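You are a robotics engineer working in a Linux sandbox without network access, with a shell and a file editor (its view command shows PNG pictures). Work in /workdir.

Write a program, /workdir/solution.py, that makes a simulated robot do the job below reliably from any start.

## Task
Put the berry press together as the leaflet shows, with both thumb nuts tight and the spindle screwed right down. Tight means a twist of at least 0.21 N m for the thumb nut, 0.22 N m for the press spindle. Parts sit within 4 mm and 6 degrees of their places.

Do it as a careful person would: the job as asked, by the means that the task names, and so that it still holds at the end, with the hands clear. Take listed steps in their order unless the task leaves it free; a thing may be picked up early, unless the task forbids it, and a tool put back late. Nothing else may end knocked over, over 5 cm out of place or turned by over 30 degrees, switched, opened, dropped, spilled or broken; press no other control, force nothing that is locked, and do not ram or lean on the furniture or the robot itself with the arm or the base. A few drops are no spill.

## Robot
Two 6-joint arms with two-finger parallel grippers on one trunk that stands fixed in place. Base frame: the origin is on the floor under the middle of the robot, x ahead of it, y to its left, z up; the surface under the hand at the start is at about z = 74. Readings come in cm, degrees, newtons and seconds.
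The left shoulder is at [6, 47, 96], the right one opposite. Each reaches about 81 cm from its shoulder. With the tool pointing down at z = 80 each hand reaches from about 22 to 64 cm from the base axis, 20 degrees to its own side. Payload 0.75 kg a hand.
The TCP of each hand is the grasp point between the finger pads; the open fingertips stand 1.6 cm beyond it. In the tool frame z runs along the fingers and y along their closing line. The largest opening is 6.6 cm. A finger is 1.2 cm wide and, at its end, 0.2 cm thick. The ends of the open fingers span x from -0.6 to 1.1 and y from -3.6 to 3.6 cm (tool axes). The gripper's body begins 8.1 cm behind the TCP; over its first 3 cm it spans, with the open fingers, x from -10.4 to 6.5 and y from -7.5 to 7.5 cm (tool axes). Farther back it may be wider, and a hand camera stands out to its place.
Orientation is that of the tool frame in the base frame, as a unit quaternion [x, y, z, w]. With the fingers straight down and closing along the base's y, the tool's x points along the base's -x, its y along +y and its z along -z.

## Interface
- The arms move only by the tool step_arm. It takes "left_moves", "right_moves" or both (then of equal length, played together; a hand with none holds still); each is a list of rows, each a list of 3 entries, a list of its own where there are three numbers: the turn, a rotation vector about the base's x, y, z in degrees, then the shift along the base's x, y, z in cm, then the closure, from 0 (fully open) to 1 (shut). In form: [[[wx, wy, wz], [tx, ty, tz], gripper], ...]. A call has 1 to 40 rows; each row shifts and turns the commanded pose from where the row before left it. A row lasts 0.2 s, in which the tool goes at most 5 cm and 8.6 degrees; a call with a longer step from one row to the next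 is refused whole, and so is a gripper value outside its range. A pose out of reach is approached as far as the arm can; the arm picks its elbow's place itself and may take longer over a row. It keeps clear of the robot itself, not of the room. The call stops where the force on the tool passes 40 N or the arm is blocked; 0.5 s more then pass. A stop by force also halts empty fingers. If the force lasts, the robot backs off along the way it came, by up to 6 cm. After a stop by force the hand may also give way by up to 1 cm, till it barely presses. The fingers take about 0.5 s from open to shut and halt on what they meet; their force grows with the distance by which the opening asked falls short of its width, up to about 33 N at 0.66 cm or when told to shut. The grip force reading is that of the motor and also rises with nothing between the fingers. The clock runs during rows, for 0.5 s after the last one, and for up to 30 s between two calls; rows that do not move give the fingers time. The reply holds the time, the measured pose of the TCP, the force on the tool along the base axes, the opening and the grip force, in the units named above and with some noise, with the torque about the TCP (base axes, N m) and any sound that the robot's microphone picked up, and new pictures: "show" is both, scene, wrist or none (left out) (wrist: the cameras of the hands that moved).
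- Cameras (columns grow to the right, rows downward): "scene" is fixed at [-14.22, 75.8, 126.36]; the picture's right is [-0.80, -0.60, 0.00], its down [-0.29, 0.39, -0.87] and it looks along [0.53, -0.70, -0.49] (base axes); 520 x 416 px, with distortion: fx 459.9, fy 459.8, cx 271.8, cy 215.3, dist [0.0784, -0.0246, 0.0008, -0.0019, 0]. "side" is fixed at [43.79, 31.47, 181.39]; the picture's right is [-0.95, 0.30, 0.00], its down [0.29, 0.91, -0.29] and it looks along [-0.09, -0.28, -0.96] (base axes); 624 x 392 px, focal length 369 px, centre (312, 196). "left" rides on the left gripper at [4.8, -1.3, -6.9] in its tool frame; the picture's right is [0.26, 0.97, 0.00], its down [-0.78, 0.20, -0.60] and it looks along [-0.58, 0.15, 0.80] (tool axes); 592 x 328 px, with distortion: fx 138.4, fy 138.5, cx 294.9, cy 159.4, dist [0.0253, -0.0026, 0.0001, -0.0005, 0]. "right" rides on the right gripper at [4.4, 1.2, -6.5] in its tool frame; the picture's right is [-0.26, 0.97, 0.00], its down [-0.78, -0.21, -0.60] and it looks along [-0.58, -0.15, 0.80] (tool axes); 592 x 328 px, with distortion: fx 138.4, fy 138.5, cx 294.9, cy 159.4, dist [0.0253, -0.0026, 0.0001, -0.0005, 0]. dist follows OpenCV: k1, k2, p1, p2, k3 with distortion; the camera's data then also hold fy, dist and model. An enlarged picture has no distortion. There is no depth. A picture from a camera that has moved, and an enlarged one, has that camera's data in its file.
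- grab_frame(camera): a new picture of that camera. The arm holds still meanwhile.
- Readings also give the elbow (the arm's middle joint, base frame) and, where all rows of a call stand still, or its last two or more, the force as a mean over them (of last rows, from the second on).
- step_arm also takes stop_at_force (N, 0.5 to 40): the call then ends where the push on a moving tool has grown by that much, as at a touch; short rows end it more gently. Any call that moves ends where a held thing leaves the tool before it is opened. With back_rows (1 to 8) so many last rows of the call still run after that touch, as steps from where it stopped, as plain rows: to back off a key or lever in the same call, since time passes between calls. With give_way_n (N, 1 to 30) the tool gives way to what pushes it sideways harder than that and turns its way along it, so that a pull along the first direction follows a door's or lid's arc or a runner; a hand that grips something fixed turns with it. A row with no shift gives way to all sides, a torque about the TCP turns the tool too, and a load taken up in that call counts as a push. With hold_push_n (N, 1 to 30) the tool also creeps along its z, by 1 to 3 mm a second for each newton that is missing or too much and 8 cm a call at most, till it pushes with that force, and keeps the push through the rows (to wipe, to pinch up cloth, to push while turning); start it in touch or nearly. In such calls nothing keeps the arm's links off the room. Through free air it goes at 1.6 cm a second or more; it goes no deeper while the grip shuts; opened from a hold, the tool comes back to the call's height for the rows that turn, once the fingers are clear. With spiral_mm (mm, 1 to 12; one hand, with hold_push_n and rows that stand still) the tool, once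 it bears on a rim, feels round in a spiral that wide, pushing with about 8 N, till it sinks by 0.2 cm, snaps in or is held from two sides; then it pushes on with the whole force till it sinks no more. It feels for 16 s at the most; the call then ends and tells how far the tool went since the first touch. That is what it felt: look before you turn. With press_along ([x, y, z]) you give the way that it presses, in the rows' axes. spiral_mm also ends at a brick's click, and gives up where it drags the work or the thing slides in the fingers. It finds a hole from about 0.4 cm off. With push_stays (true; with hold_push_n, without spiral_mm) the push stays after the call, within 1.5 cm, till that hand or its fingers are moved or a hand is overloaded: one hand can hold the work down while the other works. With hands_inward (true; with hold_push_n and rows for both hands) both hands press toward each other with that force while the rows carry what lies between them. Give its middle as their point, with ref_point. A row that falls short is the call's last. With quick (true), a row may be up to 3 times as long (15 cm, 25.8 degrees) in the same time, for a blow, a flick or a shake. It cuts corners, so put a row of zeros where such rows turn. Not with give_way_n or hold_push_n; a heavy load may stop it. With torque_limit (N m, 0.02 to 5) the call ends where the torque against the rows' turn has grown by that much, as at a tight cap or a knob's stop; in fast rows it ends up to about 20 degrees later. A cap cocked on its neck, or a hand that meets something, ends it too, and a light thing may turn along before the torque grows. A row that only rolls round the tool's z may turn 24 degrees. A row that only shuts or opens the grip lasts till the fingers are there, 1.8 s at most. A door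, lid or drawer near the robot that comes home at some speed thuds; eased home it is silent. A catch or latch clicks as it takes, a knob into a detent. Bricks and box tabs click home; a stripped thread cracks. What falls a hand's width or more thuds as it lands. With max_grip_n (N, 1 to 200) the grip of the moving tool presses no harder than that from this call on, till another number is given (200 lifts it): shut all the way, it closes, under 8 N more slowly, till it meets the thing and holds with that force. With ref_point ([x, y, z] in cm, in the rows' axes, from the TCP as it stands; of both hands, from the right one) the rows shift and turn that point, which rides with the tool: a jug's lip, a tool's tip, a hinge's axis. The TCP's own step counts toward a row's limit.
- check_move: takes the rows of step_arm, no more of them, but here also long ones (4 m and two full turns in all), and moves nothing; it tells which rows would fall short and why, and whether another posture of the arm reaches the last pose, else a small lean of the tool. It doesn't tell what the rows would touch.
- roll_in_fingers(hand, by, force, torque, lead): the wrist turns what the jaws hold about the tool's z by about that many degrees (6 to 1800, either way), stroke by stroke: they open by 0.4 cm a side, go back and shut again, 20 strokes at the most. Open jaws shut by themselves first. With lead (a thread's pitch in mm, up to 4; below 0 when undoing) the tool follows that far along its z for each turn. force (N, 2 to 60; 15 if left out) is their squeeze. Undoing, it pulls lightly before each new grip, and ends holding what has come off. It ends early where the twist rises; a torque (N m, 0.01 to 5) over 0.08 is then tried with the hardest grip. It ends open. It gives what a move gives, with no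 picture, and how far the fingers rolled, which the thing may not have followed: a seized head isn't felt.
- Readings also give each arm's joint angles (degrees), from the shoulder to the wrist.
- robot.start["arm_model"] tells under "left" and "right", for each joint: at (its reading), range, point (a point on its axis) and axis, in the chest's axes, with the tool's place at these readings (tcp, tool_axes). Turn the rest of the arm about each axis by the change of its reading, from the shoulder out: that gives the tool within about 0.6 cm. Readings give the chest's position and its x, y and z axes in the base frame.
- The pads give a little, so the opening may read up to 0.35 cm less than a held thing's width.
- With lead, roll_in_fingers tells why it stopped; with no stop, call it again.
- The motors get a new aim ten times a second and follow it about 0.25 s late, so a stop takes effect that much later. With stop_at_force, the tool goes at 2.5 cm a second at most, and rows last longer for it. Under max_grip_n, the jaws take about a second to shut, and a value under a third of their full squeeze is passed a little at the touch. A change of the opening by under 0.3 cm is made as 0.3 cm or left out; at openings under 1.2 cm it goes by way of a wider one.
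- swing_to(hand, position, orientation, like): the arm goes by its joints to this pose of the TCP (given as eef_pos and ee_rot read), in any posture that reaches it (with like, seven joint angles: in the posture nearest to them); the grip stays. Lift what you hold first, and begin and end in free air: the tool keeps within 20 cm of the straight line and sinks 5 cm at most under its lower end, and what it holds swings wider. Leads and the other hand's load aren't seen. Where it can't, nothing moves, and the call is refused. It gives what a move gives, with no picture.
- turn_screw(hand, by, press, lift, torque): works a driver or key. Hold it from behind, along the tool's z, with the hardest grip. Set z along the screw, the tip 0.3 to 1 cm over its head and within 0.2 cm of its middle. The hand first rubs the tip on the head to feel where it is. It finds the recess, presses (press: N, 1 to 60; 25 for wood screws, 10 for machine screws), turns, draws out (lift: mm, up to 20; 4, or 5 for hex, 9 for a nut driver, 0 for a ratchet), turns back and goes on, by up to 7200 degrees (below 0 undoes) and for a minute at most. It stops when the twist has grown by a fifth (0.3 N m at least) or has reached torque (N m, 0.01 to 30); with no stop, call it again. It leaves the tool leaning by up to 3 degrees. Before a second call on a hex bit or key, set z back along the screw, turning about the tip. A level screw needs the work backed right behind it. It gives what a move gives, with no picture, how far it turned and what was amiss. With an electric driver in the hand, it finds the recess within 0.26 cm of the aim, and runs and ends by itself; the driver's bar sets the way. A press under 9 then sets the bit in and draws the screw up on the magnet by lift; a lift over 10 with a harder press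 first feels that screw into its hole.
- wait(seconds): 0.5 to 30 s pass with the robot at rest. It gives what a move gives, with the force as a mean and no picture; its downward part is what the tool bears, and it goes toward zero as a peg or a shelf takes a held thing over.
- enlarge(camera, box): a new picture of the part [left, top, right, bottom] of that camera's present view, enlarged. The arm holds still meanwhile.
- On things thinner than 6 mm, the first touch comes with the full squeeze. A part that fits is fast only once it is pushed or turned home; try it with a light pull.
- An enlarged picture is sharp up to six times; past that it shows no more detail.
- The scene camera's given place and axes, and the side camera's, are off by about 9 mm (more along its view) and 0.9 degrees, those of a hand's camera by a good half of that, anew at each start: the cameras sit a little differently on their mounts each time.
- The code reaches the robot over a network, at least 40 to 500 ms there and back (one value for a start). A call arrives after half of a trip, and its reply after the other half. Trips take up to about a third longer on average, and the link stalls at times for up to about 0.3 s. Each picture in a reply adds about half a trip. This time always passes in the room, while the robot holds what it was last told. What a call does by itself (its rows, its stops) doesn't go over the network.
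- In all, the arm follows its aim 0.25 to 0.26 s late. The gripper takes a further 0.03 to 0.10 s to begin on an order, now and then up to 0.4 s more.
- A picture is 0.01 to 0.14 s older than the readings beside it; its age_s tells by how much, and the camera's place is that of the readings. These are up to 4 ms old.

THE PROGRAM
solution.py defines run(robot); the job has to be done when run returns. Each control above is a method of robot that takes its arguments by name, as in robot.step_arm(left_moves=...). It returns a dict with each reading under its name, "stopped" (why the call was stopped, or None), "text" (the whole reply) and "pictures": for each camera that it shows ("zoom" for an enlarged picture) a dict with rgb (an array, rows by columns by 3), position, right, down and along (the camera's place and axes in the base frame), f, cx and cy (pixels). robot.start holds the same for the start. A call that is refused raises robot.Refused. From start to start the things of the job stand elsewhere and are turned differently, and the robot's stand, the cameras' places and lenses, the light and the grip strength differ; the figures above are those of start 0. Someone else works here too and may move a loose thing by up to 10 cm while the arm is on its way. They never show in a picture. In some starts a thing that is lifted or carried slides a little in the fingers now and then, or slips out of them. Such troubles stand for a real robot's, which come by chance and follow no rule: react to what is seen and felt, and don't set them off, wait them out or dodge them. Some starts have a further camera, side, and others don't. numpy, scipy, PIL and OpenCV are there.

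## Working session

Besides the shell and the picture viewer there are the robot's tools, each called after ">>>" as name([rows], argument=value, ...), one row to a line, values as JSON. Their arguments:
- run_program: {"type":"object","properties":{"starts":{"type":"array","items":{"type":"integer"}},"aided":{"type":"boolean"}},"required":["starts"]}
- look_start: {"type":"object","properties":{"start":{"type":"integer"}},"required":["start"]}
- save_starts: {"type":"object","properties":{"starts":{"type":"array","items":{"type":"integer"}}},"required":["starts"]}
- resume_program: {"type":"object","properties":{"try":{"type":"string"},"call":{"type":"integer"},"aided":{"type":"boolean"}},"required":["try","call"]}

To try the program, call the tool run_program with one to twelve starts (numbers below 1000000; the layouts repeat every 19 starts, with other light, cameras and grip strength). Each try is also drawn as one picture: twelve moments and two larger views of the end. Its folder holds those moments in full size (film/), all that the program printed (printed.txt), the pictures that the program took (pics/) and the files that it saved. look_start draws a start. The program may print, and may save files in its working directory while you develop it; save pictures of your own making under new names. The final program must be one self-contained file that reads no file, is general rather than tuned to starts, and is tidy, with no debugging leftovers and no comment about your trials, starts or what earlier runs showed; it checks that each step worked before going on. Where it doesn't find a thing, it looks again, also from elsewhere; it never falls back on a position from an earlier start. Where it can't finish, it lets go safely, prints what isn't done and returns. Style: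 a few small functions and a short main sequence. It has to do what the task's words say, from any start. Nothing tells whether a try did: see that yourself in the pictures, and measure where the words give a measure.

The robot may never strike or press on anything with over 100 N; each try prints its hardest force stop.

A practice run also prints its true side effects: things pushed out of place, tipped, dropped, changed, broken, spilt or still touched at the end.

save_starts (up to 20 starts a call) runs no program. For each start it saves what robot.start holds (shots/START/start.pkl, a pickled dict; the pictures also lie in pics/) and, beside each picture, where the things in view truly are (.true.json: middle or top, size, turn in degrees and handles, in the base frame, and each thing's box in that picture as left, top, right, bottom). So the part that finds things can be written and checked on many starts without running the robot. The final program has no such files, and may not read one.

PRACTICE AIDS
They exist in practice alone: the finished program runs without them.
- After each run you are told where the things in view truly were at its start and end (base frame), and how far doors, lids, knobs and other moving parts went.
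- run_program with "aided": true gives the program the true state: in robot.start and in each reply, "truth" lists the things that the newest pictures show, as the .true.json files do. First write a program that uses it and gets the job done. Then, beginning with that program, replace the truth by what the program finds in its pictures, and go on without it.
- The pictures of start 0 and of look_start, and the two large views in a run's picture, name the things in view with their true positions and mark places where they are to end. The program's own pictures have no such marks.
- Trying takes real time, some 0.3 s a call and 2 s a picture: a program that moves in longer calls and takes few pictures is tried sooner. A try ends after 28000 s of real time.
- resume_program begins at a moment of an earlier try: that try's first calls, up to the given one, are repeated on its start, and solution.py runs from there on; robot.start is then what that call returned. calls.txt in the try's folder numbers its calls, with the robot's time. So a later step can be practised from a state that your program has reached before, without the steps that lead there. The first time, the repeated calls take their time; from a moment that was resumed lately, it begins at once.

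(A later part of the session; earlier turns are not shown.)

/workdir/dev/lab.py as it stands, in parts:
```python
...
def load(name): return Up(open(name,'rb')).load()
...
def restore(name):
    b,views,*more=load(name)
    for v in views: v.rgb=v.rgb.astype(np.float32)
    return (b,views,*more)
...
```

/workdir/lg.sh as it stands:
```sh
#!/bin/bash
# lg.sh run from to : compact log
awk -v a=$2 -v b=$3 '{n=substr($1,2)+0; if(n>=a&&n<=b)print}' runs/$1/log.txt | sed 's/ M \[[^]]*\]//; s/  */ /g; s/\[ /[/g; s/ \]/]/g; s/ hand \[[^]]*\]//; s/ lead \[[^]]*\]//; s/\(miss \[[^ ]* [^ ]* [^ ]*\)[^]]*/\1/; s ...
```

```bash
cd /workdir; ./lg.sh 030_start2 222 244 | grep -v send| cut -c1-170; echo; ./lg.sh 030_start2 368 381 | grep -v send| cut -c1-170; echo;  ./lg.sh 030_start2 639 690 | grep -v send| cut -c1-170
```

```text
[222] look r b.64 q.59 stave [.37 .13 .37 .04 -.72 -.08] at [-3.06 1.33 12.31] lean 1.9 true-est [-.04 .07 -.01] tilt 2 yaw 90.0 base [-3.48 -3.52 .71]
[223] f 3 miss [.16 -.25 .18] F [17.2 16.4 .3] foot [-3.37 .73 5.09]
[224] f 1 miss [.12 -.06 -.] F [4.7 4.4 2.6] foot [-3.39 .98 4.9]
[227] look r b.68 q.63 stave [. -.01 .04 -.02 .16 -.04] at [-3.4 .96 9.04] lean .3 true-est [-. .04 -.04] tilt 0 yaw 91.0 base [-3.47 -3.52 .7]
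[228] f 2 miss [-.13 -.02 -.27] F [3.7 3.2 3.] foot [-3.65 .95 3.98]
[229] f 1 miss [.02 .2 .02] F [-14.2 -13.3 -1.5] foot [-3.52 1.22 4.28]
[230] f 1 miss [-.03 .11 .17] F [16.6 15.8 -.7] foot [-3.56 1.13 4.43]
[231] f 1 miss [-.02 -.02 -.35] F [8.2 8.5 .8] foot [-3.54 .97 3.9]
[232] f 2 miss [-.04 -.09 .01] F [-1.8 -1.7 2.6] foot [-3.59 .88 3.41]
[233] f 2 miss [-.01 -. .03] F [-.2 -.3 3.3] foot [-3.56 .99 2.64]
[234] f 2 miss [. .01 .22] F [-2.7 -2.8 5.9] foot [-3.53 1. 2.06]
[235] f 2 miss [.01 .02 .59] F [-7.9 -7.5 8.7] foot [-3.51 1.01 2.05]
[238] look r b.68 q.61 stave [.02 .02 -.1 -. .21 -.07] at [-3.48 1.03 6.05] lean .1 true-est [-.02 -.03 .05] tilt 0 yaw 91.0 base [-3.46 -3.52 .73]
[240] f 5 miss [.22 .21 .3] F [.6 .9 -5.2]
[244] look r b.38 q.74 stave [.16 .38 .03 -.56 -.41 -4.2] at [-3.4 1.4 6.13] lean .8 true-est [-.1 .1 -.03] tilt 0 yaw 86.0 base [-3.73 -3.05 -3.65]
[244] DONE fill stave mishaps 0 cpu 76
[244] CHECKPOINT
[244] PLAN stave [-.49 28.04 4.11] left 1.4 tilt 0>0 to [-22. 10. -1.2] [-63. 51. 68. -2. 61. -34.]

[368] look r b.67 q.57 stave [-.02 -.16 . -1.42 .63 .28] at [-4. -7.44 6.17] lean 1.3 true-est [-. .04 -.07] tilt 1 yaw 87.0 base [-3.74 -3.01 -3.84]
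[370] f 4 miss [.06 .07 .04] F [.4 .5 -5.9]
[374] look r b.67 q.66 stave [.03 -.04 .03 -.25 -.06 .29] at [-4.03 -7.52 6.15] lean .3 true-est [-.07 .02 -.05] tilt 0 yaw 86.0 base [-3.75 -3.02 -3.91]
[374] DONE fill stave mishaps 0 cpu 103
[374] CHECKPOINT
[374] PLAN stave [-7.51 22.48 4.11] left 1.4 tilt 0>0 to [-22. 10. -1.2] [-63. 51. 68. -2. 61. 25.]
[375] STOPPED stopped in row 6 (right hand): the force on the tool passed its limit at 40 N (the readings are from after the stop); the commanded pose is now the measured
[375] MISHAP stopped in row 6 (right hand): the force on the tool passed its limit at 40 N (the readings are from after the stop); the commanded pose is now the measured 
[375] PLAN stave [-7.51 22.48 4.11] left 1.4 tilt 7>8 to [-22. 10. -1.2] [-61. 56. 60. -7. 71. -31.]
[376] f 15 miss [. .18 .08] F [8. .3 3.8]
[377] f 16 miss [-.15 .23 -.47] F [-8. 6.6 1.]
[380] pin base q.53 [-.4 -2.61 . . . .41]
[380] look l b.40 q.73 stave [.03 -.01 .01 -.24 -.15 -.59] at [-7.49 22.49 4.12] lean .5 true-est [-.01 .01 -.02] tilt 0 yaw -90.0 base [-4.27 -5.76 -4.04]
[381] f 1 miss [-.12 -.16 .06] F [.6 -.7 3.3]

[639] look r b.60 q.62 stave [.03 .06 .02 .22 .15 .55] at [-8.78 -5.18 6.12] lean .2 true-est [-.02 -.02 -.02] tilt 0 yaw 176.0 base [-4.32 -5.56 -4.03]
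[639] DONE fill stave mishaps 0 cpu 170
[639] CHECKPOINT
[639] PLAN hoop [-4.48 -21.05 .82] right 1.36 tilt 0>0 to [-4.33 -5.55 8.4] [45. 42. 75. 2. 63. 52.]
[640] f 22 miss [-.19 .05 .26] F [1.3 1.3 3.9]
[643] look r b.66 q.80 hoop [-.07 -.38 . .04 -.18 -2.07] at [-4.55 -21.42 .82] lean .2 true-est [.05 .02 -.02] tilt 0 yaw -93.0 base [-4.32 -5.53 -4.11]
[644] f 2 miss [.2 -.03 .21] F [1.6 .7 3.6]
[646] f 5 miss [.1 .01 .18] F [1.8 .4 4.]
[648] f 3 miss [-.02 -.01 -.13] F [-.2 -. -9.5] foot [-4.57 -21.38 1.86]
[649] STOPPED stopped in row 12 (right hand): the force on the tool passed its limit at 43 N (the readings are from after the stop); the commanded pose is now the measure
[650] MISHAP stopped in row 12 (right hand): the force on the tool passed its limit at 43 N (the readings are from after the stop); the commanded pose is now the measured
[651] f 1 miss [.07 .01 -.02] F [5.2 3.4 1.2] foot [-1.82 -9.72 15.57]
[652] f 22 miss [-.29 .17 .4] F [-.2 .8 4.1] foot [-4.76 -20.82 4.43]
[655] pin base q.08 [-. -. -. . -. -.02]
[655] pin hoop q.52 [-.02 .07 -2.05 .81 15.94 .28]
[655] look r b.41 q.68 hoop [.07 .09 -2.2 .17 15.34 .76] at [-4.48 -20.74 3.] lean 15.2 true-est [.08 -.06 -.1] tilt 15 yaw -90.0 base [-4.31 -5.53 -4.09]
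[656] f 4 miss [.14 -.2 .07] F [2.6 1.6 -.5] foot [-4.33 -21.32 1.23]
[657] f 1 miss [.15 -.09 -.05] F [-4.5 -3.3 2.9] foot [-4.32 -21.21 1.09]
[658] f 1 miss [.07 .05 -.01] F [.4 -1.2 -5.9] foot [-4.41 -20.96 1.12]
[661] pin base q.08 [. -. . -. . .]
[661] look r b.46 q.68 hoop [-. -. -.54 .49 3.27 -.16] at [-4.36 -20.97 1.38] lean 3.3 true-est [-.04 -.03 -.08] tilt 4 yaw -91.0 base [-4.31 -5.54 -4.1]
[662] f 2 miss [-.1 .09 .] F [1.4 .8 3.2] foot [-4.59 -20.92 .42]
[663] f 3 miss [-.04 .12 .36] F [-5.6 -1.1 16.4] foot [-4.49 -20.87 .05]
[664] f 2 miss [.08 .15 .42] F [-12.5 -7.6 16.4] foot [-4.38 -20.82 -.14]
[667] pin base q.09 [.22 .14 . -. . .8]
[667] look r b.55 q.72 hoop [-.09 -.03 .18 .01 -.04 -.16] at [-4.47 -20.86 .83] lean .5 true-est [-.03 -.04 -.03] tilt 0 yaw -91.0 base [-4.06 -5.37 -3.38]
[669] f 4 miss [.09 .31 .01] F [-.2 -.7 -7.]
[671] pin right q.35 [-. .02 -.04 -.07 .01 .12]
[673] pin base q.14 [.14 -.07 . .01 -. -5.68]
[673] look r b.35 q.79 hoop [.04 .24 .01 -.02 -.33 .26] at [-4.44 -20.81 .83] lean .3 true-est [.04 .01 -.03] tilt 0 yaw -91.0 base [-3.91 -5.44 -8.96]
[673] PLAN hoop [-4.44 -20.81 .83] right 1.36 tilt 0>0 to [-3.93 -5.44 8.4] [45. 42. 73. 2. 64. -123.]
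[674] f 16 miss [-.11 .01 -.2] F [-5.6 -2.1 2.3]
[675] pin right q.29 [.14 -.26 -.01 -.08 -.27 -.11]
[677] pin base q.03 [-. -. . -. -. -.01]
[677] look r b.29 q.92 hoop [.06 -.16 -.06 .05 .06 .] at [-4.38 -20.97 .77] lean .2 true-est [-.02 .17 .03] tilt 0 yaw -91.0 base [-3.92 -5.45 -9.02]
[678] f 1 miss [.01 -.08 -.01] F [1.9 .7 3.4]
[680] f 4 miss [.15 .03 -.06] F [2.2 .8 3.2]
[682] f 3 miss [.06 .16 -.4] F [1.1 .3 -9.] foot [-4.32 -20.65 1.58]
[684] f 43 miss [.19 .23 .77] F [-7. -5.8 10.2] foot [-3.8 -5.31 14.82]
[685] pin right q.24 [-.29 -.09 .12 .18 -.07 .16]
[687] pin base q.41 [-1.6 6.11 -.01 .01 -.01 -8.43]
[687] pin hoop q.53 [.07 .16 2.86 -5.84 -18.93 .99]
[687] look r b.24 q.78 hoop [-.05 .24 2.94 -5.44 -19.68 .45] at [-4.1 -4.99 18.51] lean 19.5 true-est [. -.01 -.11] tilt 19 yaw 80.0 base [-5.49 .64 -17.94]
[688] f 6 miss [1.7 -.42 1.55] F [-10.2 -13. -1.7] foot [-3.81 -.01 13.2]
[689] f 2 miss [.64 -.23 .53] F [2.2 -2.6 4.5] foot [-4.88 .33 11.85]
[690] f 1 miss [.56 -.31 .53] F [-2.8 -8.2 2.4] foot [-4.95 .27 11.84]
```

```bash
cd /workdir; ./lg.sh 030_start14 234 268 | grep -v send| cut -c1-170; echo; ./lg.sh 030_start14 330 350 | grep -v send| cut -c1-170; echo;  ./lg.sh 030_start3 678 730 | grep -v send| cut -c1-170
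```

```text
[234] look l b.72 q.68 stave [.04 -.02 .02 -.33 -.11 -.32] at [-9.48 1.26 6.11] lean .4 true-est [-.02 .14 -.01] tilt 0 yaw -42.0 base [-12.83 4.27 3.2]
[234] DONE fill stave mishaps 0 cpu 50
[234] CHECKPOINT
[234] PLAN stave [-7.51 33.49 4.09] left 1.4 tilt 38>38 to [-12.59 -.23 1.97] [-64. 56. 61. 46. 55. 92.]
[235] f 17 miss [. -.2 .44] F [-5.2 .9 2.]
[238] look l b.68 q.73 stave [-.07 -. . -.35 -.19 .59] at [-7.59 33.51 4.09] lean .3 true-est [-.01 -.01 .01] tilt 0 yaw -90.0 base [-12.84 4.27 3.24]
[239] f 2 miss [.13 .01 .29] F [3.2 -.7 3.3]
[241] f 7 miss [.13 .05 .18] F [3.5 -.6 3.2]
[243] f 5 miss [.08 -.04 .05] F [.4 -. -5.4] foot [-7.49 33.5 3.44]
[245] f 43 miss [.13 .41 -.58] F [-2.2 3.9 2.2] foot [-12.72 .4 7.17]
[248] look l b.68 q.70 stave [.06 -.04 .01 .03 -.28 .17] at [-12.53 .2 11.28] lean 2.9 true-est [.03 .1 .02] tilt 3 yaw 92.0 base [-12.83 4.26 3.21]
[249] f 2 miss [-.11 -.03 .03] F [1.3 -2. 2.9] foot [-12.72 -.27 4.9]
[252] look l b.70 q.73 stave [.04 -.09 -.03 -.11 -.09 -.] at [-12.69 -.36 8.97] lean .2 true-est [-.01 .16 .03] tilt 1 yaw 93.0 base [-12.83 4.26 3.2]
[253] f 2 miss [-.11 -.09 .07] F [-.8 1.4 3.] foot [-12.71 -.33 4.29]
[254] f 1 miss [.01 -.09 .08] F [-.7 1.7 -.1] foot [-12.56 -.35 4.31]
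[255] f 1 miss [-.01 .01 .06] F [-.5 .7 -1.] foot [-12.58 -.24 4.28]
[256] f 3 miss [-.03 .02 .05] F [.2 -1.8 2.8] foot [-12.57 -.25 3.43]
[257] f 2 miss [.02 -.02 .13] F [-5.3 9.5 3.] foot [-12.56 -.3 2.75]
[258] f 2 miss [-.05 .05 .1] F [.6 -2. 3.1] foot [-12.6 -.23 2.06]
[259] f 2 miss [-.01 -.06 .5] F [-7.7 13.8 5.5] foot [-12.56 -.32 1.95]
[262] look l b.70 q.80 stave [-.04 .03 .05 .34 .6 .04] at [-12.6 -.31 6.1] lean .3 true-est [. .11 .] tilt 1 yaw 93.0 base [-12.84 4.27 3.2]
[264] f 7 miss [.12 -.17 .28] F [.4 -.1 -5.8]
[268] look l b.41 q.76 stave [.1 -.48 -. .62 .34 3.54] at [-12.5 -.76 6.07] lean .8 true-est [-. .06 .03] tilt 0 yaw 97.0 base [-13.03 3.71 7.16]
[268] DONE fill stave mishaps 0 cpu 59
[268] CHECKPOINT
[268] PLAN stave [-.56 22.49 4.11] left 2.5 tilt 0>0 to [-10.28 7.26 2.01] [-45. 57. 48. 2. 76. 85.]

[330] f 5 miss [.05 -.09 .12] F [.1 -.5 -5.9]
[334] look l b.68 q.81 stave [-.01 -.07 .03 -.66 .23 .06] at [-13.61 8.17 6.12] lean .5 true-est [.01 .03 -.02] tilt 0 yaw -83.0 base [-13.03 3.75 7.19]
[334] DONE fill stave mishaps 0 cpu 75
[334] CHECKPOINT
[334] PLAN stave [-.54 33.53 4.1] left 1.4 tilt 7>7 to [-8.57 4.31 2.01] [-44. 61. 43. -3. 71. 43.]
[335] f 15 miss [-.25 -.08 -.01] F [.4 -.4 3.2]
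[338] pin base q.00 [. -. -. . . -.]
[338] look l b.59 q.77 stave [.08 .01 -.01 -.03 -.22 .32] at [-.47 33.54 4.09] lean .1 true-est [-.03 -.04 .01] tilt 0 yaw -90.0 base [-13.03 3.75 7.19]
[339] f 2 miss [.08 .02 .04] F [2. -.3 3.9]
[341] f 7 miss [-. .05 .17] F [2.3 -.5 3.6]
[343] f 5 miss [.29 -.05 .37] F [-.1 . -5.9] foot [-.13 33.51 3.76]
[344] f 21 miss [.65 -.13 .04] F [-7.6 7.1 .4] foot [-8. 4.07 7.84]
[345] pin left q.24 [-.13 -.02 .05 .22 -.02 -.07]
[347] pin base q.59 [-1.07 3.65 . .09 .05 -21.49]
[347] look l b.24 q.69 stave [-.02 .03 .15 .16 .4 .22] at [-7.97 4.15 12.09] lean 1.0 true-est [-.03 .05 -.09] tilt 1 yaw -173.0 base [-14.1 7.45 -14.3]
[348] f 6 miss [-.13 -.03 .61] F [13.4 -12.6 -1.3] foot [-9.89 6.24 5.52]
[349] f 1 miss [-.09 -.05 .1] F [-8. 7.8 .3] foot [-9.88 6.23 5.01]

[678] look r b.66 q.91 post [.01 -.05 .04 -.04 .13 .] at [.1 -8.66 7.54] lean .1 true-est [. .06 -.04] tilt 0 yaw -83.0 base [.08 -.02 .08]
[678] DONE fill post mishaps 0 cpu 183
[678] CHECKPOINT
[678] PLAN beam [-17.36 18.21 1.02] left 3.2 tilt 8>8 to [-14. 8. .01] [-63. 48. 82. -4. 45. 29.]
[679] f 19 miss [.03 -. .02] F [-1.2 .7 1.5]
[680] f 19 miss [-.2 .53 -.] F [1.1 -2. 3.9]
[683] pin beam q.31 [1.34 -2.48 .43 2.5 .67 .66]
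[683] look l b.62 q.39 beam [1.32 -2.39 .49 2.45 .7 .6] at [-16.03 15.77 1.51] lean 2.8 true-est [1.63 7.53 -.51] tilt 0 yaw 80.0 base [.08 -.02 .08]
[683] MISHAP the beam lies otherwise than planned
[683] PLAN beam [-16.03 15.77 1.51] right 3.2 tilt 10>7 to [.08 -.02 13.] [48. 44. 63. 4. 68. -42.]
[684] f 19 miss [.15 -.5 .41] F [-.5 -.1 -5.4]
[685] f 36 miss [-.05 -.34 -.44] F [-1. -4.4 2.4]
[688] pin beam q.44 [.31 -.76 -.59 -2.43 -1.16 -1.33]
[688] look r b.62 q.61 beam [.26 -.77 -.52 -2.61 -1.04 -1.42] at [-15.79 15.05 .99] lean .2 true-est [1.39 8.25 .01] tilt 0 yaw 80.0 base [.04 -.02 .27]
[689] f 2 miss [-.09 .05 .03] F [.4 .9 3.5]
[691] f 5 miss [-.06 .06 .21] F [-.1 1. 3.4]
[693] f 3 miss [-.05 -.01 -.38] F [.9 2.4 -9.8] foot [-15.89 15.03 1.61]
[694] f 15 miss [-1.53 1.67 .33] F [-8.2 -4.1 1.2] foot [-1.53 1.69 20.73]
[697] look r b.65 q.44 beam [.3 -.91 .09 -37.12 -1.4 2.96] at [-1.24 1.38 21.63] lean 36.2 true-est [-.56 6.32 -5.63] tilt 43 yaw 95.0 base [.09 -.03 .08]
[698] f 10 miss [-1.13 .92 .87] F [3.9 11. -4.4] foot [-1.1 .9 20.69]
[701] pin beam q.20 [-.01 -.04 .11 .15 -.43 .31]
[701] look r b.76 q.35 beam [-.06 -.14 -.07 -.04 -.28 -.16] at [-1.14 .75 21.62] lean 1.0 true-est [-.66 6.55 -5.22] tilt 38 yaw 95.0 base [.13 -.06 -.06]
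[702] f 7 miss [-.08 .15 1.8] F [-3.9 .5 5.9] foot [-1.26 .98 19.3]
[703] f 2 miss [-1.21 1.1 1.72] F [-15.2 -5.2 2.] foot [-1.12 1.11 19.24]
[704] f 2 miss [-.96 .97 1.47] F [-9.7 2.5 5.6] foot [-.79 .97 18.99]
[705] f 2 miss [-.69 .8 1.27] F [-14.4 1.1 1.8] foot [-.5 .78 18.78]
[706] f 2 miss [-.63 .77 1.25] F [-12.2 5.2 2.] foot [-.45 .76 18.76]
[709] look r b.72 q.77 beam [.29 .24 .63 -5.96 -2.8 -2.83] at [-.24 1.09 20.38] lean 6.7 true-est [-1.06 6.71 -5.08] tilt 32 yaw 96.0 base [.3 .09 -2.1]
[710] f 6 miss [.33 -.02 1.62] F [-10.3 3.1 5.6] foot [.68 .15 18.48]
[711] f 4 miss [.35 -.07 1.57] F [-8.4 3.7 4.9] foot [.7 .11 18.44]
[712] f 4 miss [.36 -.1 1.5] F [-9.6 2.1 4.3] foot [.71 .09 18.38]
[713] f 4 miss [.33 -.24 1.19] F [-13.9 -.7 2.7] foot [.67 -.07 18.06]
[714] f 6 miss [.38 -.32 1.47] F [-8.5 -.5 6.6] foot [.73 -.13 17.5]
[715] f 2 miss [.41 -.27 .95] F [-16.2 -2.2 -1.4] foot [.75 -.1 17.59]
[718] look r b.76 q.60 beam [.01 -.02 -.05 -4.89 -1.02 1.77] at [.72 -.05 18.53] lean 4.8 true-est [-1.32 7.45 -3.53] tilt 22 yaw 97.0 base [.52 .31 -4.84]
[719] f 2 miss [.28 -.18 .43] F [-8.2 3.8 -10.5] foot [1.07 -.29 18.52]
[720] f 2 miss [.51 -.55 .34] F [-4. 1.9 1.1] foot [1.05 -.25 17.85]
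[721] f 1 miss [.52 -.53 .31] F [-2.8 1.2 .9] foot [1.06 -.23 17.81]
[722] f 1 miss [.52 -.51 .32] F [-11.8 -4. -2.2] foot [1.06 -.21 17.83]
[723] f 1 miss [.53 -.5 .34] F [-6.6 -.5 -.7] foot [1.07 -.2 17.84]
[726] pin beam q.27 [-.02 .12 -.17 -4.68 1.38 .08]
[726] look r b.63 q.60 beam [-.15 .17 -.17 -3.36 .12 1.2] at [.92 .04 18.67] lean 3.5 true-est [-.92 7.36 -3.37] tilt 24 yaw 95.0 base [.7 .62 -8.39]
[727] f 3 miss [.04 -.17 .17] F [-3.1 1.1 -1.4] foot [.75 .5 17.02]
[728] f 1 miss [.06 -.13 .21] F [-9.2 -3.2 -2.9] foot [.78 .54 17.06]
[729] f 1 miss [.09 -.1 .24] F [-9.9 -3.8 -1.7] foot [.81 .58 17.1]
[730] f 1 miss [.08 -.08 .33] F [-8.8 -3. -1.2] foot [.8 .6 17.19]
```

```bash
cd /workdir; ./lg.sh 030_start2 915 935 | grep -v send| cut -c1-170; echo; ./lg.sh 030_start14 513 570 | grep -v send| cut -c1-170; echo;  ./lg.sh 030_start14 784 965 | grep -v send| grep -v ' f [12] ' | cut -c1-170
```

```text
[915] look r b.62 q.87 post [.01 -.01 .02 .04 .21 -.] at [-8.12 -7.55 7.53] lean .1 true-est [.02 .05 -.03] tilt 0 yaw -100.0 base [-5.49 .65 -17.82]
[915] DONE fill post mishaps 0 cpu 263
[915] CHECKPOINT
[915] PLAN beam [-16.92 19.84 .99] right 3.2 tilt 30>30 to [-5.51 .66 13.01] [39. 37. 77. 25. 41. -44.]
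[916] f 16 miss [-.25 -.21 -.84] F [-8.6 -12.9 2.1]
[919] look r b.47 q.87 beam [-.01 -.05 -.02 -.08 -.41 .09] at [-16.93 19.79 .96] lean .3 true-est [.03 .01 .04] tilt 0 yaw -81.0 base [-6.02 1.09 -20.29]
[920] f 1 miss [-.06 .04 .09] F [1.3 1.5 3.3]
[922] f 4 miss [-.2 -.06 .34] F [1. 1.5 3.5]
[923] f 1 miss [-.06 -.02 .18] F [-8.3 -12.9 3.3]
[925] f 3 miss [-.07 -.24 -.83] F [2.8 4.4 -10.2] foot [-17.08 19.5 1.13]
[926] STOPPED stopped in row 5 (right hand): the force on the tool passed its limit at 40 N (the readings are from after the stop); the commanded pose is now the measured
[927] MISHAP stopped in row 5 (right hand): the force on the tool passed its limit at 40 N (the readings are from after the stop); the commanded pose is now the measured 
[928] f 21 miss [.3 .86 .49] F [-12. -19.8 -8.] foot [-16.79 19.86 19.16]
[929] f 6 miss [-.03 .33 .29] F [1.5 2.3 .3] foot [-16.92 20.2 4.28]
[932] look r b.51 q.75 beam [.09 -.02 -.04 .54 .29 .2] at [-16.83 20.16 5.24] lean 1.3 true-est [.03 .04 .06] tilt 1 yaw -80.0 base [-5.5 .66 -17.78]
[933] f 3 miss [.11 .05 .5] F [-2.7 -4.7 .1] foot [-16.79 19.93 1.59]

[513] look l b.63 q.73 stave [.01 -.12 .01 -.53 .19 -.16] at [-18.45 8.42 6.07] lean .5 true-est [.05 .08 .03] tilt 0 yaw -14.0 base [-14.08 7.42 -13.98]
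[513] DONE fill stave mishaps 0 cpu 119
[513] CHECKPOINT
[513] PLAN hoop [-4.54 -20.45 .82] right 1.36 tilt 0>0 to [-10. -18. .] [44. 52. 75. 1. 56. 75.]
[514] f 27 miss [.07 -.16 .25] F [1. .4 4.4]
[515] f 17 miss [-.26 -.38 -.17] F [-7. -5.2 2.2]
[518] look r b.53 q.80 hoop [.01 -.01 .02 .01 .05 -.23] at [-4.53 -20.46 .83] lean .1 true-est [-.07 -.04 -.03] tilt 0 yaw -90.0 base [-14.08 7.42 -14.15]
[519] f 1 miss [.14 -.03 -.01] F [-7.2 -5.6 2.3]
[521] f 4 miss [.05 .15 .18] F [.8 1.1 5.4]
[523] f 3 miss [.25 .17 -.11] F [2. 1. -9.2] foot [-4.28 -20.15 1.9]
[524] f 6 miss [-.3 -.23 -.4] F [1.4 .8 -8.1] foot [-10.3 -18.25 3.63]
[527] look r b.54 q.83 hoop [.02 -.02 -.25 1.99 2.1 .45] at [-10.26 -18.28 4.18] lean 2.6 true-est [-.04 .08 .02] tilt 3 yaw -120.0 base [-14.08 7.41 -14.08]
[528] f 2 miss [-.53 -.37 -.5] F [.5 .9 1.8] foot [-10.55 -18.38 .58]
[529] f 1 miss [-.09 .01 -.16] F [-2.6 -2.9 -4.6] foot [-10.08 -17.98 .95]
[532] look r b.51 q.67 hoop [-.01 .05 -.29 1.37 2. .25] at [-10.07 -17.95 1.46] lean 2.4 true-est [-.03 .05 .04] tilt 3 yaw -120.0 base [-14.08 7.42 -14.06]
[533] f 1 miss [.02 -.21 -.35] F [.9 .8 2.9] foot [-9.98 -18.23 .14]
[534] f 2 miss [.05 -.19 .4] F [-11. -12.4 13.1] foot [-9.95 -18.21 .03]
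[535] f 2 miss [.05 -.2 .6] F [-7.2 -7.9 16.7] foot [-9.95 -18.22 .03]
[538] look r b.46 q.82 hoop [.01 -.07 -.05 .44 .05 -.08] at [-9.95 -18.3 .79] lean .1 true-est [-.05 .1 .01] tilt 0 yaw -120.0 base [-14.08 7.42 -14.02]
[540] f 4 miss [.06 -.05 -.1] F [1.2 .4 -6.2]
[542] pin right q.33 [.03 .02 . .04 -.04 .02]
[544] look r b.33 q.92 hoop [.07 -.35 -.04 -.05 -.06 -.23] at [-9.93 -18.35 .76] lean .1 true-est [-.07 .15 .04] tilt 0 yaw -120.0 base [-14.08 7.42 -14.03]
[544] PLAN hoop [-9.93 -18.35 .76] right 1.36 tilt 0>0 to [-10. -18. .] [31. 61. 56. 1. 65. 62.]
[545] f 6 miss [-.22 .08 -.11] F [-11. -6.8 1.4]
[548] look r b.53 q.75 hoop [-.09 .18 .08 -.03 -.03 .11] at [-10.02 -18.17 .85] lean .1 true-est [.02 -.03 -.05] tilt 0 yaw -120.0 base [-14.08 7.42 -13.96]
[549] f 1 miss [-.12 -.09 -.13] F [-.1 .1 3.3]
[551] f 4 miss [-.06 -.01 -.41] F [.1 .2 2.5]
[553] STOPPED stopped in row 5 (right hand): the held thing left the tool; the commanded pose is now the measured one
[554] MISHAP the hoop slipped out of the fingers
[554] FORGET hoop [-10. -18. .8] true-est [. -.3 -.] tilt 0 yaw -120.0
[556] f 4 miss [-.47 -.31 -1.42] F [1.4 .7 -5.7]
[558] f 8 miss [-.13 -. -.31] F [2.1 1.6 -5.2]
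[559] pin base q.27 [. -. -. -. -. -.]
[559] look r b.53 q.00 base [-14.08 7.42 -13.97]
[561] PLAN hoop [-9.96 -18.36 .79] right 1.36 tilt 0>0 to [-10. -18. .] [44. 52. 74. 1. 56. 76.]
[562] f 7 miss [-.19 -.16 -.23] F [1.4 .5 3.3]
[563] pin right q.32 [-.01 -.07 -.05 -.05 .07 .02]
[565] look r b.32 q.82 hoop [. .01 -. .03 .01 .15] at [-9.96 -18.35 .79] lean .1 true-est [-.04 .05 .01] tilt 0 yaw -120.0 base [-14.08 7.42 -14.05]
[566] f 1 miss [-.09 -.1 .27] F [1.1 .4 3.4]
[568] f 5 miss [.07 .16 .21] F [-5.6 -5.3 3.2]
[570] f 3 miss [.04 .04 -.16] F [.8 .8 -8.9] foot [-9.83 -18.14 1.82]

[784] look l b.53 q.87 hoop [.14 -.28 .04 .37 .38 -.2] at [-13.93 7.13 9.21] lean .4 true-est [.03 .07 -.01] tilt 1 yaw -104.0 base [-14.03 7.43 -14.11]
[784] DONE fill hoop mishaps 2 cpu 190
[784] CHECKPOINT
[784] PLAN ram [-6.94 -35.8 4.73] right 2.4 tilt 30>30 to [-14.04 7.42 1.99] [59. 62. 42. -8. 49. -161.]
[786] f 50 miss [.19 -.19 .12] F [-6.6 .4 -5.8]
[787] f 11 miss [-.23 -.17 -.65] F [-13.9 -3.7 .]
[790] pin ram q.22 [-1.6 2.23 -2.49 .42 -.21 .01]
[790] look r b.68 q.33 ram [-1.51 1.94 -2.54 -1.36 -.81 .01] at [-8.52 -33.75 2.19] lean 1.9 true-est [-1.88 5.55 2.51] tilt 0 yaw 153.0 base [-14.03 7.42 -14.09]
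[790] MISHAP the ram lies otherwise than planned
[790] PLAN ram [-8.52 -33.75 2.19] right 2.4 tilt 30>30 to [-14.04 7.42 1.99] [59. 63. 41. -8. 50. -161.]
[791] f 3 miss [.2 .17 .39] F [13.2 5. -1.6]
[794] pin ram q.68 [-1.89 5.54 2.47 1.62 .95 .]
[794] look r b.63 q.88 ram [-1.94 5.6 2.52 1.25 1.14 -.] at [-10.36 -28.25 4.71] lean .4 true-est [-.04 .05 -.01] tilt 0 yaw 153.0 base [-14.03 7.41 -14.07]
[794] MISHAP the ram lies otherwise than planned
[794] PLAN ram [-10.36 -28.25 4.71] right 2.4 tilt 30>30 to [-14.04 7.41 1.99] [59. 62. 41. -8. 49. -160.]
[795] f 8 miss [.1 .17 .17] F [-2.9 -1.5 2.7]
[798] look r b.64 q.88 ram [.02 -.01 . .09 -.17 .] at [-10.35 -28.28 4.71] lean .3 true-est [-.05 .08 -.01] tilt 0 yaw 153.0 base [-14.03 7.41 -14.04]
[801] f 6 miss [.07 -.01 .17] F [1.8 .9 3.1]
[803] f 3 miss [.1 .1 .12] F [3.1 1.9 -5.8] foot [-10.17 -28.2 2.08]
[804] STOPPED stopped in row 9 (right hand): the held thing left the tool; the commanded pose is now the measured one
[805] MISHAP the ram slipped out of the fingers
[805] FORGET ram [-9.81 -27.47 12.4] true-est [-.49 -.83 -7.7] tilt 0 yaw 153.0
[807] f 5 miss [.18 .1 .43] F [1.9 1.1 -5.1]
[809] f 5 miss [-.11 -.28 -.35] F [13.7 8.4 1.1]
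[810] pin base q.00 [. . -. -. -. .]
[810] look r b.65 q.00 base [-14.03 7.41 -14.04]
[814] identify ram q.88 [-10.26 -28.38 4.72] lean 0 true-est [-.04 .08 -.02] tilt 0 yaw 153.0
[814] PLAN ram [-10.26 -28.38 4.72] right 2.4 tilt 30>30 to [-14.04 7.41 1.99] [59. 63. 41. -8. 50. -161.]
[815] f 5 miss [-.2 .01 -.16] F [-1.7 -.8 1.7]
[818] look r b.64 q.87 ram [-.01 -.01 -.01 .22 .11 -.] at [-10.26 -28.42 4.71] lean .2 true-est [-.04 .12 -.01] tilt 0 yaw 153.0 base [-14.03 7.41 -14.02]
[821] f 5 miss [-.11 -. -.09] F [1.6 .8 3.3]
[823] f 3 miss [.06 .1 -.07] F [6. 3.4 -5.8] foot [-10.19 -28.24 1.88]
[825] f 47 miss [.35 -.09 -.68] F [3.2 5. 3.3] foot [-13.89 7.05 13.48]
[828] look r b.72 q.80 ram [-.31 -.17 .26 .26 .12 .31] at [-14.1 7. 18.49] lean 1.8 true-est [.1 .1 .01] tilt 2 yaw -27.0 base [-14.02 7.39 -14.11]
[833] look r b.72 q.82 ram [.08 -.09 .06 -.08 -.03 -.08] at [-14.17 7.35 16.06] lean .2 true-est [.07 .05 .04] tilt 0 yaw -26.0 base [-14.01 7.39 -14.12]
[839] f 5 miss [-.18 -.2 -.45] F [-.6 -.8 2.7] foot [-14.25 7.11 6.79]
[840] f 5 miss [-.18 -.34 -.49] F [-1.4 -2.4 1.9] foot [-14.26 7. 4.3]
[841] f 5 miss [.05 .12 1.22] F [2.5 4.4 10.4] foot [-13.82 7.67 3.54]
[842] f 4 miss [.17 .31 1.74] F [-4.4 -5.7 9.2] foot [-13.62 7.94 3.45]
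[845] pin ram q.72 [-.9 -1.12 .12 -8.57 6.77 -.05]
[845] look r b.68 q.78 ram [-.88 -1.19 .03 -8.55 7.03 -.13] at [-14.08 7.31 8.18] lean 8.6 true-est [-.02 .09 .02] tilt 9 yaw -22.0 base [-14.05 7.39 -14.1]
[847] f 5 miss [.04 -.01 1.29] F [8.1 13.5 1.8] foot [-13.84 7.54 3.52]
[848] f 4 miss [.15 .34 1.61] F [-1.6 -4.1 9.8] foot [-13.68 7.96 3.33]
[851] pin ram q.74 [-.85 -1.11 .12 -8.37 6.49 -.11]
[851] look r b.66 q.78 ram [-.78 -1.18 .13 -8.44 6.44 -.02] at [-14.09 7.36 8.15] lean 8.4 true-est [-.01 .04 .05] tilt 9 yaw -18.0 base [-14.05 7.41 -14.11]
[853] f 5 miss [.17 .54 2.7] F [9.4 17.2 4.5] foot [-13.36 8.04 5.27]
[856] look r b.55 q.69 ram [-.18 -.17 -.02 -.68 1.24 -.13] at [-13.81 7.88 9.99] lean 3.3 true-est [.01 .12 .01] tilt 3 yaw -15.0 base [-14.04 7.51 -13.94]
[858] f 5 miss [-.05 .26 1.58] F [.3 .4 10.5] foot [-13.78 7.64 5.58]
[861] look r b.61 q.74 ram [.03 -.03 .03 .02 .2 .07] at [-13.98 7.62 10.35] lean 2.7 true-est [.08 .08 .05] tilt 2 yaw -16.0 base [-14.08 7.44 -14.25]
[863] f 5 miss [-.26 .15 .74] F [-6. -9.1 7.5] foot [-14.03 7.64 5.24]
[864] f 5 miss [-.06 .38 2.11] F [-8.3 -11.6 18.1] foot [-13.59 7.92 5.38]
[867] look r b.63 q.70 ram [-.01 -.07 .05 -.09 .06 -.03] at [-13.85 7.81 10.17] lean 3.1 true-est [.05 .09 .03] tilt 3 yaw -17.0 base [-14.08 7.45 -14.26]
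[869] f 5 miss [-.15 .36 1.5] F [-3. -4.3 11.7] foot [-13.79 7.79 5.36]
[872] look r b.63 q.72 ram [-. -.07 .02 -.07 .31 .] at [-13.98 7.68 10.12] lean 2.3 true-est [.08 .02 -.02] tilt 2 yaw -17.0 base [-14.07 7.45 -14.23]
[874] f 5 miss [.06 .09 1.17] F [-7.3 -12.6 11.3] foot [-13.7 7.8 5.31]
[875] f 5 miss [.07 .18 2.01] F [-6.2 -6.7 17.7] foot [-13.49 7.91 5.35]
[878] look r b.64 q.70 ram [-.03 -.09 .04 -.28 .45 -.17] at [-13.75 7.82 10.13] lean 2.8 true-est [.05 .08 -.03] tilt 3 yaw -17.0 base [-14.06 7.47 -14.23]
[880] f 5 miss [-.08 .06 1.07] F [-2.2 -3.6 11.4] foot [-13.84 7.64 5.33]
[881] f 5 miss [.13 .29 2.11] F [-7.9 -12.7 16.4] foot [-13.55 7.94 5.45]
[884] look r b.64 q.72 ram [.01 -.06 .02 .04 .12 .02] at [-13.77 7.83 10.21] lean 2.8 true-est [.07 .07 -.01] tilt 2 yaw -17.0 base [-14.06 7.48 -14.28]
[885] MISHAP the ram does not go down
[886] f 8 miss [-.02 -.09 -.24] F [1.5 2.2 -6.6] foot [-13.68 7.86 11.95]
[888] f 49 miss [3.02 4.27 2.19] F [-8.3 -6.4 -2.1] foot [-7.09 -22.25 6.23]
[891] look r b.71 q.76 ram [-.1 -.08 .08 -.07 -.29 -.36] at [-7.25 -23.6 10.89] lean 15.5 true-est [.05 -. -.09] tilt 16 yaw -169.0 base [-14.04 7.47 -14.13]
[892] f 9 miss [2.53 3.69 4.71] F [-11.2 -8.4 .] foot [-7.43 -23.05 5.83]
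[893] f 8 miss [2.5 3.42 5.06] F [-.5 -1.3 1.6] foot [-7.39 -23.43 6.17]
[894] f 8 miss [2.29 3.11 5.05] F [-1.3 .4 1.5] foot [-7.61 -23.87 6.14]
[895] f 8 miss [1.85 2.63 4.55] F [2.1 1.8 1.8] foot [-8.1 -24.54 5.62]
[898] look r b.77 q.77 ram [.05 .03 -.02 -.09 -.23 -.14] at [-8.24 -25.39 10.26] lean 10.9 true-est [.04 -.01 -.06] tilt 11 yaw -175.0 base [-14.04 7.47 -14.07]
[899] f 12 miss [1.75 2.47 4.6] F [-2. -.7 1.3] foot [-8.21 -24.79 5.]
[900] f 11 miss [1.35 2.11 4.4] F [-8.6 -6.9 .4] foot [-8.6 -25.31 4.79]
[901] f 10 miss [1.26 1.98 4.23] F [1.7 .8 2.6] foot [-8.66 -25.45 4.63]
[902] f 10 miss [1.19 1.69 4.11] F [-9.8 -6.7 1.3] foot [-8.77 -25.82 4.5]
[903] f 14 miss [.52 1.19 3.16] F [3.2 3. 1.7] foot [-9.54 -26.6 2.7]
[904] f 5 miss [.48 1.16 3.05] F [-1.2 -.8 .8] foot [-9.51 -26.54 4.94]
[907] look r b.80 q.79 ram [-.01 -.08 .06 -.06 -.02 -.07] at [-9.69 -27.16 9.71] lean 7.0 true-est [.09 -.04 -.01] tilt 7 yaw 179.0 base [-14.07 7.47 -13.63]
[908] f 9 miss [.58 1.34 3.28] F [1.2 1.2 2.4] foot [-8.84 -24.35 4.33]
[909] f 10 miss [.68 1.2 3.23] F [-11.1 -8.2 .6] foot [-9.33 -26.52 4.26]
[910] f 6 miss [.62 1.21 3.11] F [5.5 4.8 .7] foot [-9.41 -26.51 4.13]
[911] f 5 miss [.32 .65 2.67] F [-12.9 -10.3 .] foot [-9.72 -27.15 3.7]
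[912] f 5 miss [-.36 .19 2.08] F [-13.7 -9.3 1.] foot [-10.5 -27.82 3.11]
[915] look r b.80 q.77 ram [-.06 -.09 .05 -.12 -.04 .02] at [-10.67 -28.26 7.9] lean 4.4 true-est [.07 -.04 .] tilt 5 yaw 174.0 base [-14.07 7.48 -13.67]
[916] f 6 miss [-.54 -.01 1.93] F [-14.1 -10.2 .8] foot [-10.72 -28.04 2.31]
[917] f 5 miss [-.72 -.38 1.48] F [-13.6 -9.4 1.2] foot [-10.95 -28.5 1.86]
[918] f 4 miss [-.81 -.62 1.28] F [-13.6 -9.4 1.2] foot [-11. -28.8 1.66]
[919] f 4 miss [-1.15 -.71 .95] F [-13.3 -8.6 1.2] foot [-11.46 -28.93 1.34]
[920] f 7 miss [-1.19 -.8 .91] F [-4.3 -2.8 1.9] foot [-11.51 -29.05 .46]
[921] f 4 miss [-1.21 -.9 .93] F [-14.2 -9.5 2.1] foot [-11.53 -29.19 .59]
[924] look r b.78 q.87 ram [.01 -. .07 .38 -.56 .02] at [-11.63 -29.39 5.41] lean 2.7 true-est [.03 -.01 -.01] tilt 3 yaw 166.0 base [-14.08 7.48 -13.63]
[926] f 3 miss [-1.4 -.98 1.02] F [-13.5 -8.8 1.2] foot [-11.82 -29.25 2.05]
[932] look r b.72 q.83 ram [-.03 -.07 .03 -.17 .02 -.23] at [-12.46 -29.83 6.24] lean 1.9 true-est [.06 -.07 -.04] tilt 2 yaw 164.0 base [-14.08 7.48 -13.6]
[933] f 6 miss [-1.93 -1.2 .35] F [-13.8 -8.6 1.6] foot [-12.37 -29.58 .75]
[934] f 6 miss [-2.03 -1.2 .24] F [-13.7 -8.6 1.6] foot [-12.51 -29.58 .63]
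[935] f 6 miss [-2.02 -1.27 .11] F [-14. -8.5 1.6] foot [-12.51 -29.59 .51]
[936] f 6 miss [-2.14 -1.33 .08] F [-14.1 -8.7 1.7] foot [-12.68 -29.73 .48]
[937] f 8 miss [-2. -.94 .46] F [-12. -6.9 8.2] foot [-12.5 -29.33 .01]
[938] f 6 miss [-2.08 -1.01 .47] F [-11.5 -5.8 9.8] foot [-12.57 -29.38 -.11]
[941] pin ram q.80 [.78 .82 .56 4.98 -4.78 .]
[941] look r b.78 q.82 ram [.73 .71 .54 4.78 -4.84 .07] at [-12.3 -29.19 5.13] lean 8.4 true-est [. -.01 -.03] tilt 9 yaw 163.0 base [-14.08 7.47 -13.62]
[943] f 4 miss [-2.58 -1.17 -.42] F [-13.3 -7.5 2.] foot [-13.73 -29.86 .67]
[944] f 3 miss [-2.79 -1.15 -.44] F [-12.1 -7.8 1.9] foot [-13.99 -29.89 .65]
[945] f 4 miss [-3.07 -1.17 -.37] F [-13.1 -7.8 1.8] foot [-14.27 -29.86 .72]
[946] f 4 miss [-3.28 -1.19 -.46] F [-12.5 -7.8 2.5] foot [-14.5 -29.97 .64]
[947] pin right q.27 [.04 -.01 -.01 .01 -.04 -.01]
[949] pin ram q.58 [2.18 1.87 1.03 15.1 -17.6 -.24]
[949] look r b.27 q.63 ram [2.16 1.76 1.04 15.1 -17.72 -.3] at [-13.95 -29.64 5.91] lean 27.0 true-est [.05 -.06 -.01] tilt 27 yaw 157.0 base [-14.08 7.48 -13.63]
[950] f 11 miss [-2.78 .2 -.4] F [-11.7 -6.9 1.9] foot [-14.82 -28.89 1.18]
[951] f 15 miss [-3.64 1.15 -1.18] F [1.4 1.6 1.2] foot [-15.61 -28.14 .38]
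[952] f 16 miss [-4.75 1.85 -1.69] F [4.3 3.4 -1.5] foot [-16.71 -27.75 -.18]
[953] f 18 miss [-5.34 3.58 -1.72] F [-11.2 -8.1 2.4] foot [-17.1 -26.23 -.18]
[954] f 24 miss [-6.57 4.21 -1.97] F [12.4 8.9 -2.8] foot [-18.67 -26.07 -1.29]
[955] pin right q.19 [-.07 .04 -.01 -.03 .05 .15]
[957] pin ram q.23 [.73 .03 .65 .7 -6.51 -.43]
[957] look r b.19 q.30 ram [.6 -.11 .61 .15 -5.72 -.52] at [-20. -26.6 3.63] lean 24.5 true-est [1.3 .7 1.27] tilt 61 yaw 126.0 base [-14.09 7.48 -14.12]
[959] SOUND heard: thud
[959] f 9 miss [-6.25 4.12 -.64] F [-.1 .6 -6.5]
[963] pin ram q.00 [.01 . -. . -. -.]
[963] look r b.49 q.00 ram [.01 . -. . -. -.] at [-10.26 -28.38 4.72] lean .2 true-est [-21.24 3.38 -77.52] tilt 104 yaw 82.0 base [-14.06 7.47 -14.05]
[963] FORGET ram [-10.26 -28.38 4.72] true-est [-21.24 3.38 -77.52] tilt 104 yaw 82.0
[964] f 11 miss [-.6 .11 -.1] F [7. 4.7 .4]
[965] look r b.53 q.00 base [-14.03 7.45 -14.03]
```

```bash
cd /workdir; awk '{n=substr($1,2)+0; if((n>=886&&n<=895)||(n>=803&&n<=804)||(n>=821&&n<=842))print}' runs/030_start14/log.txt | sed 's/  */ /g' | cut -c1-200 | grep -v look; sed -n '886,892p' runs/030_start14/calls.txt | cut -c1-300; python - <<'E'
import pickle
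s=pickle.load(open('/workdir/shots/14/start.pkl','rb')); print(s['arm_model']['right']['range'], s['arm_model']['right']['at'])
E
cat > dev/o13.py <<'E'
import sys; from lab import *
for n in sys.argv[2:]:
    b,v,*_=restore(f'/workdir/runs/{sys.argv[1]}/st/{int(n):04d}.pkl'); print(n,[ (h.read.round(),(h.aim-h.read).round(1)) for h in b.hands][1], b.hands[1].errors[:6])
E
cd dev; python o13.py 030_start14 818 828 884 891 898 907 924 932 949
```

```text
[803 1224s] follow 3 miss [ 0.1 0.1 0.12 0.33 -0.22 0.02] F [ 3.1 1.9 -5.8] M [ 0.22 -0.14 -0.01] lead [-1.36 -0.52] foot [-10.17 -28.2 2.08]
[804 1228s] STOPPED stopped in row 9 (right hand): the held thing left the tool; the commanded pose is now the measured one
[821 1252s] follow 5 miss [-0.11 -0. -0.09 -0.05 -0.02 0.09] F [1.6 0.8 3.3] M [-0.14 0.2 -0.01] lead [0.75 0.49]
[822 1254s] open 0.00 -> 2.27 F24.9 [ 0.17 0.12 0.26 -0.08 -0.04 -0.33]
[823 1255s] follow 3 miss [ 0.06 0.1 -0.07 0.35 -0.25 -0.02] F [ 6. 3.4 -5.8] M [ 0.19 -0.2 0. ] lead [-1.47 -0.39] foot [-10.19 -28.24 1.88]
[825 1267s] follow 47 miss [ 0.35 -0.09 -0.68 -1.7 1.26 -0.33] F [3.2 5. 3.3] M [-0.16 0.09 -0.05] lead [0.46 0.34] foot [-13.89 7.05 13.48]
[829 1271s] follow 2 miss [-0.25 0.24 0.2 0.16 0.13 0.2 ] F [12.9 21.7 1.2] M [-0.15 0.18 0.03] lead [-1.37 0.06] foot [-14.29 7.65 11.49]
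[830 1273s] send [-14.57 7.12 19.81] F [12.9 22.2 1. ] 2.27
[830 1273s] follow 1 miss [-0.18 0.04 -0.04 0.12 0.12 0.33] F [12.9 22.2 1. ] M [-0.22 0.12 -0.03] lead [-1.42 0.09] foot [-14.23 7.45 11.25]
[834 1277s] follow 2 miss [-0.06 -0.15 -0.55 -0.7 0.09 -0.2 ] F [-5.6 -9.1 -0.6] M [ 0.13 -0.2 0.02] lead [ 0.69 -0. ] foot [-14.09 7.13 10.08]
[835 1278s] follow 2 miss [ 0.12 0.12 0.47 0.36 -0.37 -0.13] F [ 4.7 8.3 -2.4] M [-0.25 0.04 -0.01] lead [-1.12 -0.28] foot [-13.84 7.57 11.11]
[836 1280s] send [-14.3 7.2 19.55] F [10. 17.9 -0. ] 2.27
[836 1280s] follow 1 miss [ 0.08 0.13 0.38 0.37 -0.37 -0.12] F [10. 17.9 -0. ] M [-0.03 -0.1 0. ] lead [-1.28 0. ] foot [-13.89 7.57 11.02]
[837 1281s] send [-14.36 7.03 19.08] F [ 4. 7.6 -2. ] 2.27
[837 1281s] follow 1 miss [ 0.02 -0.04 -0.09 -0.15 -0.08 -0.09] F [ 4. 7.6 -2. ] M [ 0.14 -0.21 0.02] lead [-0.92 -0.2 ] foot [-13.99 7.33 10.54]
[838 1283s] follow 2 miss [-0.12 -0.15 -0.54 -0.44 0.17 0.18] F [10.3 18.2 0.2] M [-0.23 0.01 -0.06] lead [-1.12 0.18] foot [-14.17 7.17 9.24]
[839 1285s] follow 5 miss [-0.18 -0.2 -0.45 -0.56 0.29 0.15] F [-0.6 -0.8 2.7] M [-0.05 0.15 -0.04] lead [0.85 0.41] foot [-14.25 7.11 6.79]
[840 1287s] follow 5 miss [-0.18 -0.34 -0.49 -0.39 0.39 0.09] F [-1.4 -2.4 1.9] M [-0.07 0.15 -0.02] lead [0.73 0.26] foot [-14.26 7. 4.3 ]
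[841 1289s] follow 5 miss [ 0.05 0.12 1.22 1. -1.08 0.71] F [ 2.5 4.4 10.4] M [-0.26 0. 0.03] lead [2.51 1.54] foot [-13.82 7.67 3.54]
[842 1291s] follow 4 miss [ 0.17 0.31 1.74 1.6 -1.61 0.83] F [-4.4 -5.7 9.2] M [-0.25 -0.15 0.03] lead [2.63 1.04] foot [-13.62 7.94 3.45]
[886 1355s] follow 8 miss [-0.02 -0.09 -0.24 0.18 -0.2 0.03] F [ 1.5 2.2 -6.6] M [ 0.16 -0.1 0.12] lead [-1.44 -0.61] foot [-13.68 7.86 11.95]
[888 1364s] follow 49 miss [ 3.02 4.27 2.19 15.24 -4.55 30.6 ] F [-8.3 -6.4 -2.1] M [ 0.11 -0.2 0.08] lead [ 0.04 -0.14] foot [ -7.09 -22.25 6.23]
[892 1368s] follow 9 miss [ 2.53 3.69 4.71 13.44 -5.14 26.82] F [-11.2 -8.4 0. ] M [ 0.1 -0.18 0.09] lead [0.68 0.1 ] foot [ -7.43 -23.05 5.83]
[893 1370s] follow 8 miss [ 2.5 3.42 5.06 12.54 -5.4 26.4 ] F [-0.5 -1.3 1.6] M [ 0.09 -0.25 0.11] lead [0.61 0.29] foot [ -7.39 -23.43 6.17]
[894 1372s] follow 8 miss [ 2.29 3.11 5.05 11.6 -5.13 26.04] F [-1.3 0.4 1.5] M [ 0.03 -0.21 0.13] lead [0.57 0.27] foot [ -7.61 -23.87 6.14]
[895 1374s] follow 8 miss [ 1.85 2.63 4.55 10.37 -4.38 24.49] F [2.1 1.8 1.8] M [-0.06 -0.08 0.04] lead [0.52 0.33] foot [ -8.1 -24.54 5.62]
886 1355.0 s step_arm
887 1362.6 s step_arm
888 1364.0 s step_arm
889 1364.3 s grab_frame
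890 1364.9 s enlarge
891 1365.3 s enlarge
892 1367.5 s step_arm
[[-175.0, 175.0], [-104.0, 70.0], [0.0, 0.0], [2.0, 178.0], [-175.0, 175.0], [-105.0, 126.0], [-175.0, 175.0]] [54.18, 27.38, 0.0, 55.32, 0.04, 98.28, 53.89]
818 (array([ 31.,  56.,  48.,  -6., 108., -14.]), array([ 0. ,  0.7, -0.3, -0. ,  0.3,  0.1])) [ 1.03 -0.08 -0.18 -1.55 -1.82 -0.47]
828 (array([  59.,   64.,   14.,   -6.,   76., -166.]), array([ 0.1,  0.6,  0.2, -0.1, -0. ,  0.1])) [ 1.16 -0.05 -0.31 -1.53 -2.   -0.62]
884 (array([  61.,   52.,   67.,  -59.,   15., -112.]), array([-0. ,  2.4, -0.5,  1.1,  0.3,  1.4])) [ 1.18  0.02 -0.36 -1.44 -1.76 -0.7 ]
891 (array([ 38.,  74.,  14., -23., 125., -45.]), array([ 0. ,  0.5, -0.9, -0.1,  0.4,  0. ])) [ 1.14  0.05 -0.39 -1.48 -1.71 -0.51]
898 (array([ 37.,  72.,  21., -23., 125., -38.]), array([ -3.7,  12.8, -14.9,   4.7,  13.4,  12.5])) [ 1.31  0.14 -0.53 -1.6  -1.66 -0.43]
907 (array([ 36.,  70.,  28., -21., 125., -32.]), array([ -4.5,  19.2, -28.1,   5.4,  19.6,  11.7])) [ 1.35  0.17 -0.55 -1.65 -1.6  -0.4 ]
924 (array([ 33.,  73.,  33., -14., 125., -19.]), array([ -1.1,  18. , -32.6,  -1.1,  17.3,  -0.6])) [ 1.39  0.15 -0.54 -1.72 -1.52 -0.27]
932 (array([ 32.,  71.,  36., -13., 125., -17.]), array([ -0.4,  14. , -26. ,  -2.4,  13.6,  -2.5])) [ 1.37  0.17 -0.54 -1.69 -1.51 -0.22]
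949 (array([ 32.,  70.,  43.,  -9., 125., -12.]), array([  0. ,  16.1, -30.8,  -7.1,  16.8,  -8. ])) [ 1.34  0.11 -0.52 -1.71 -1.65 -0.29]
```

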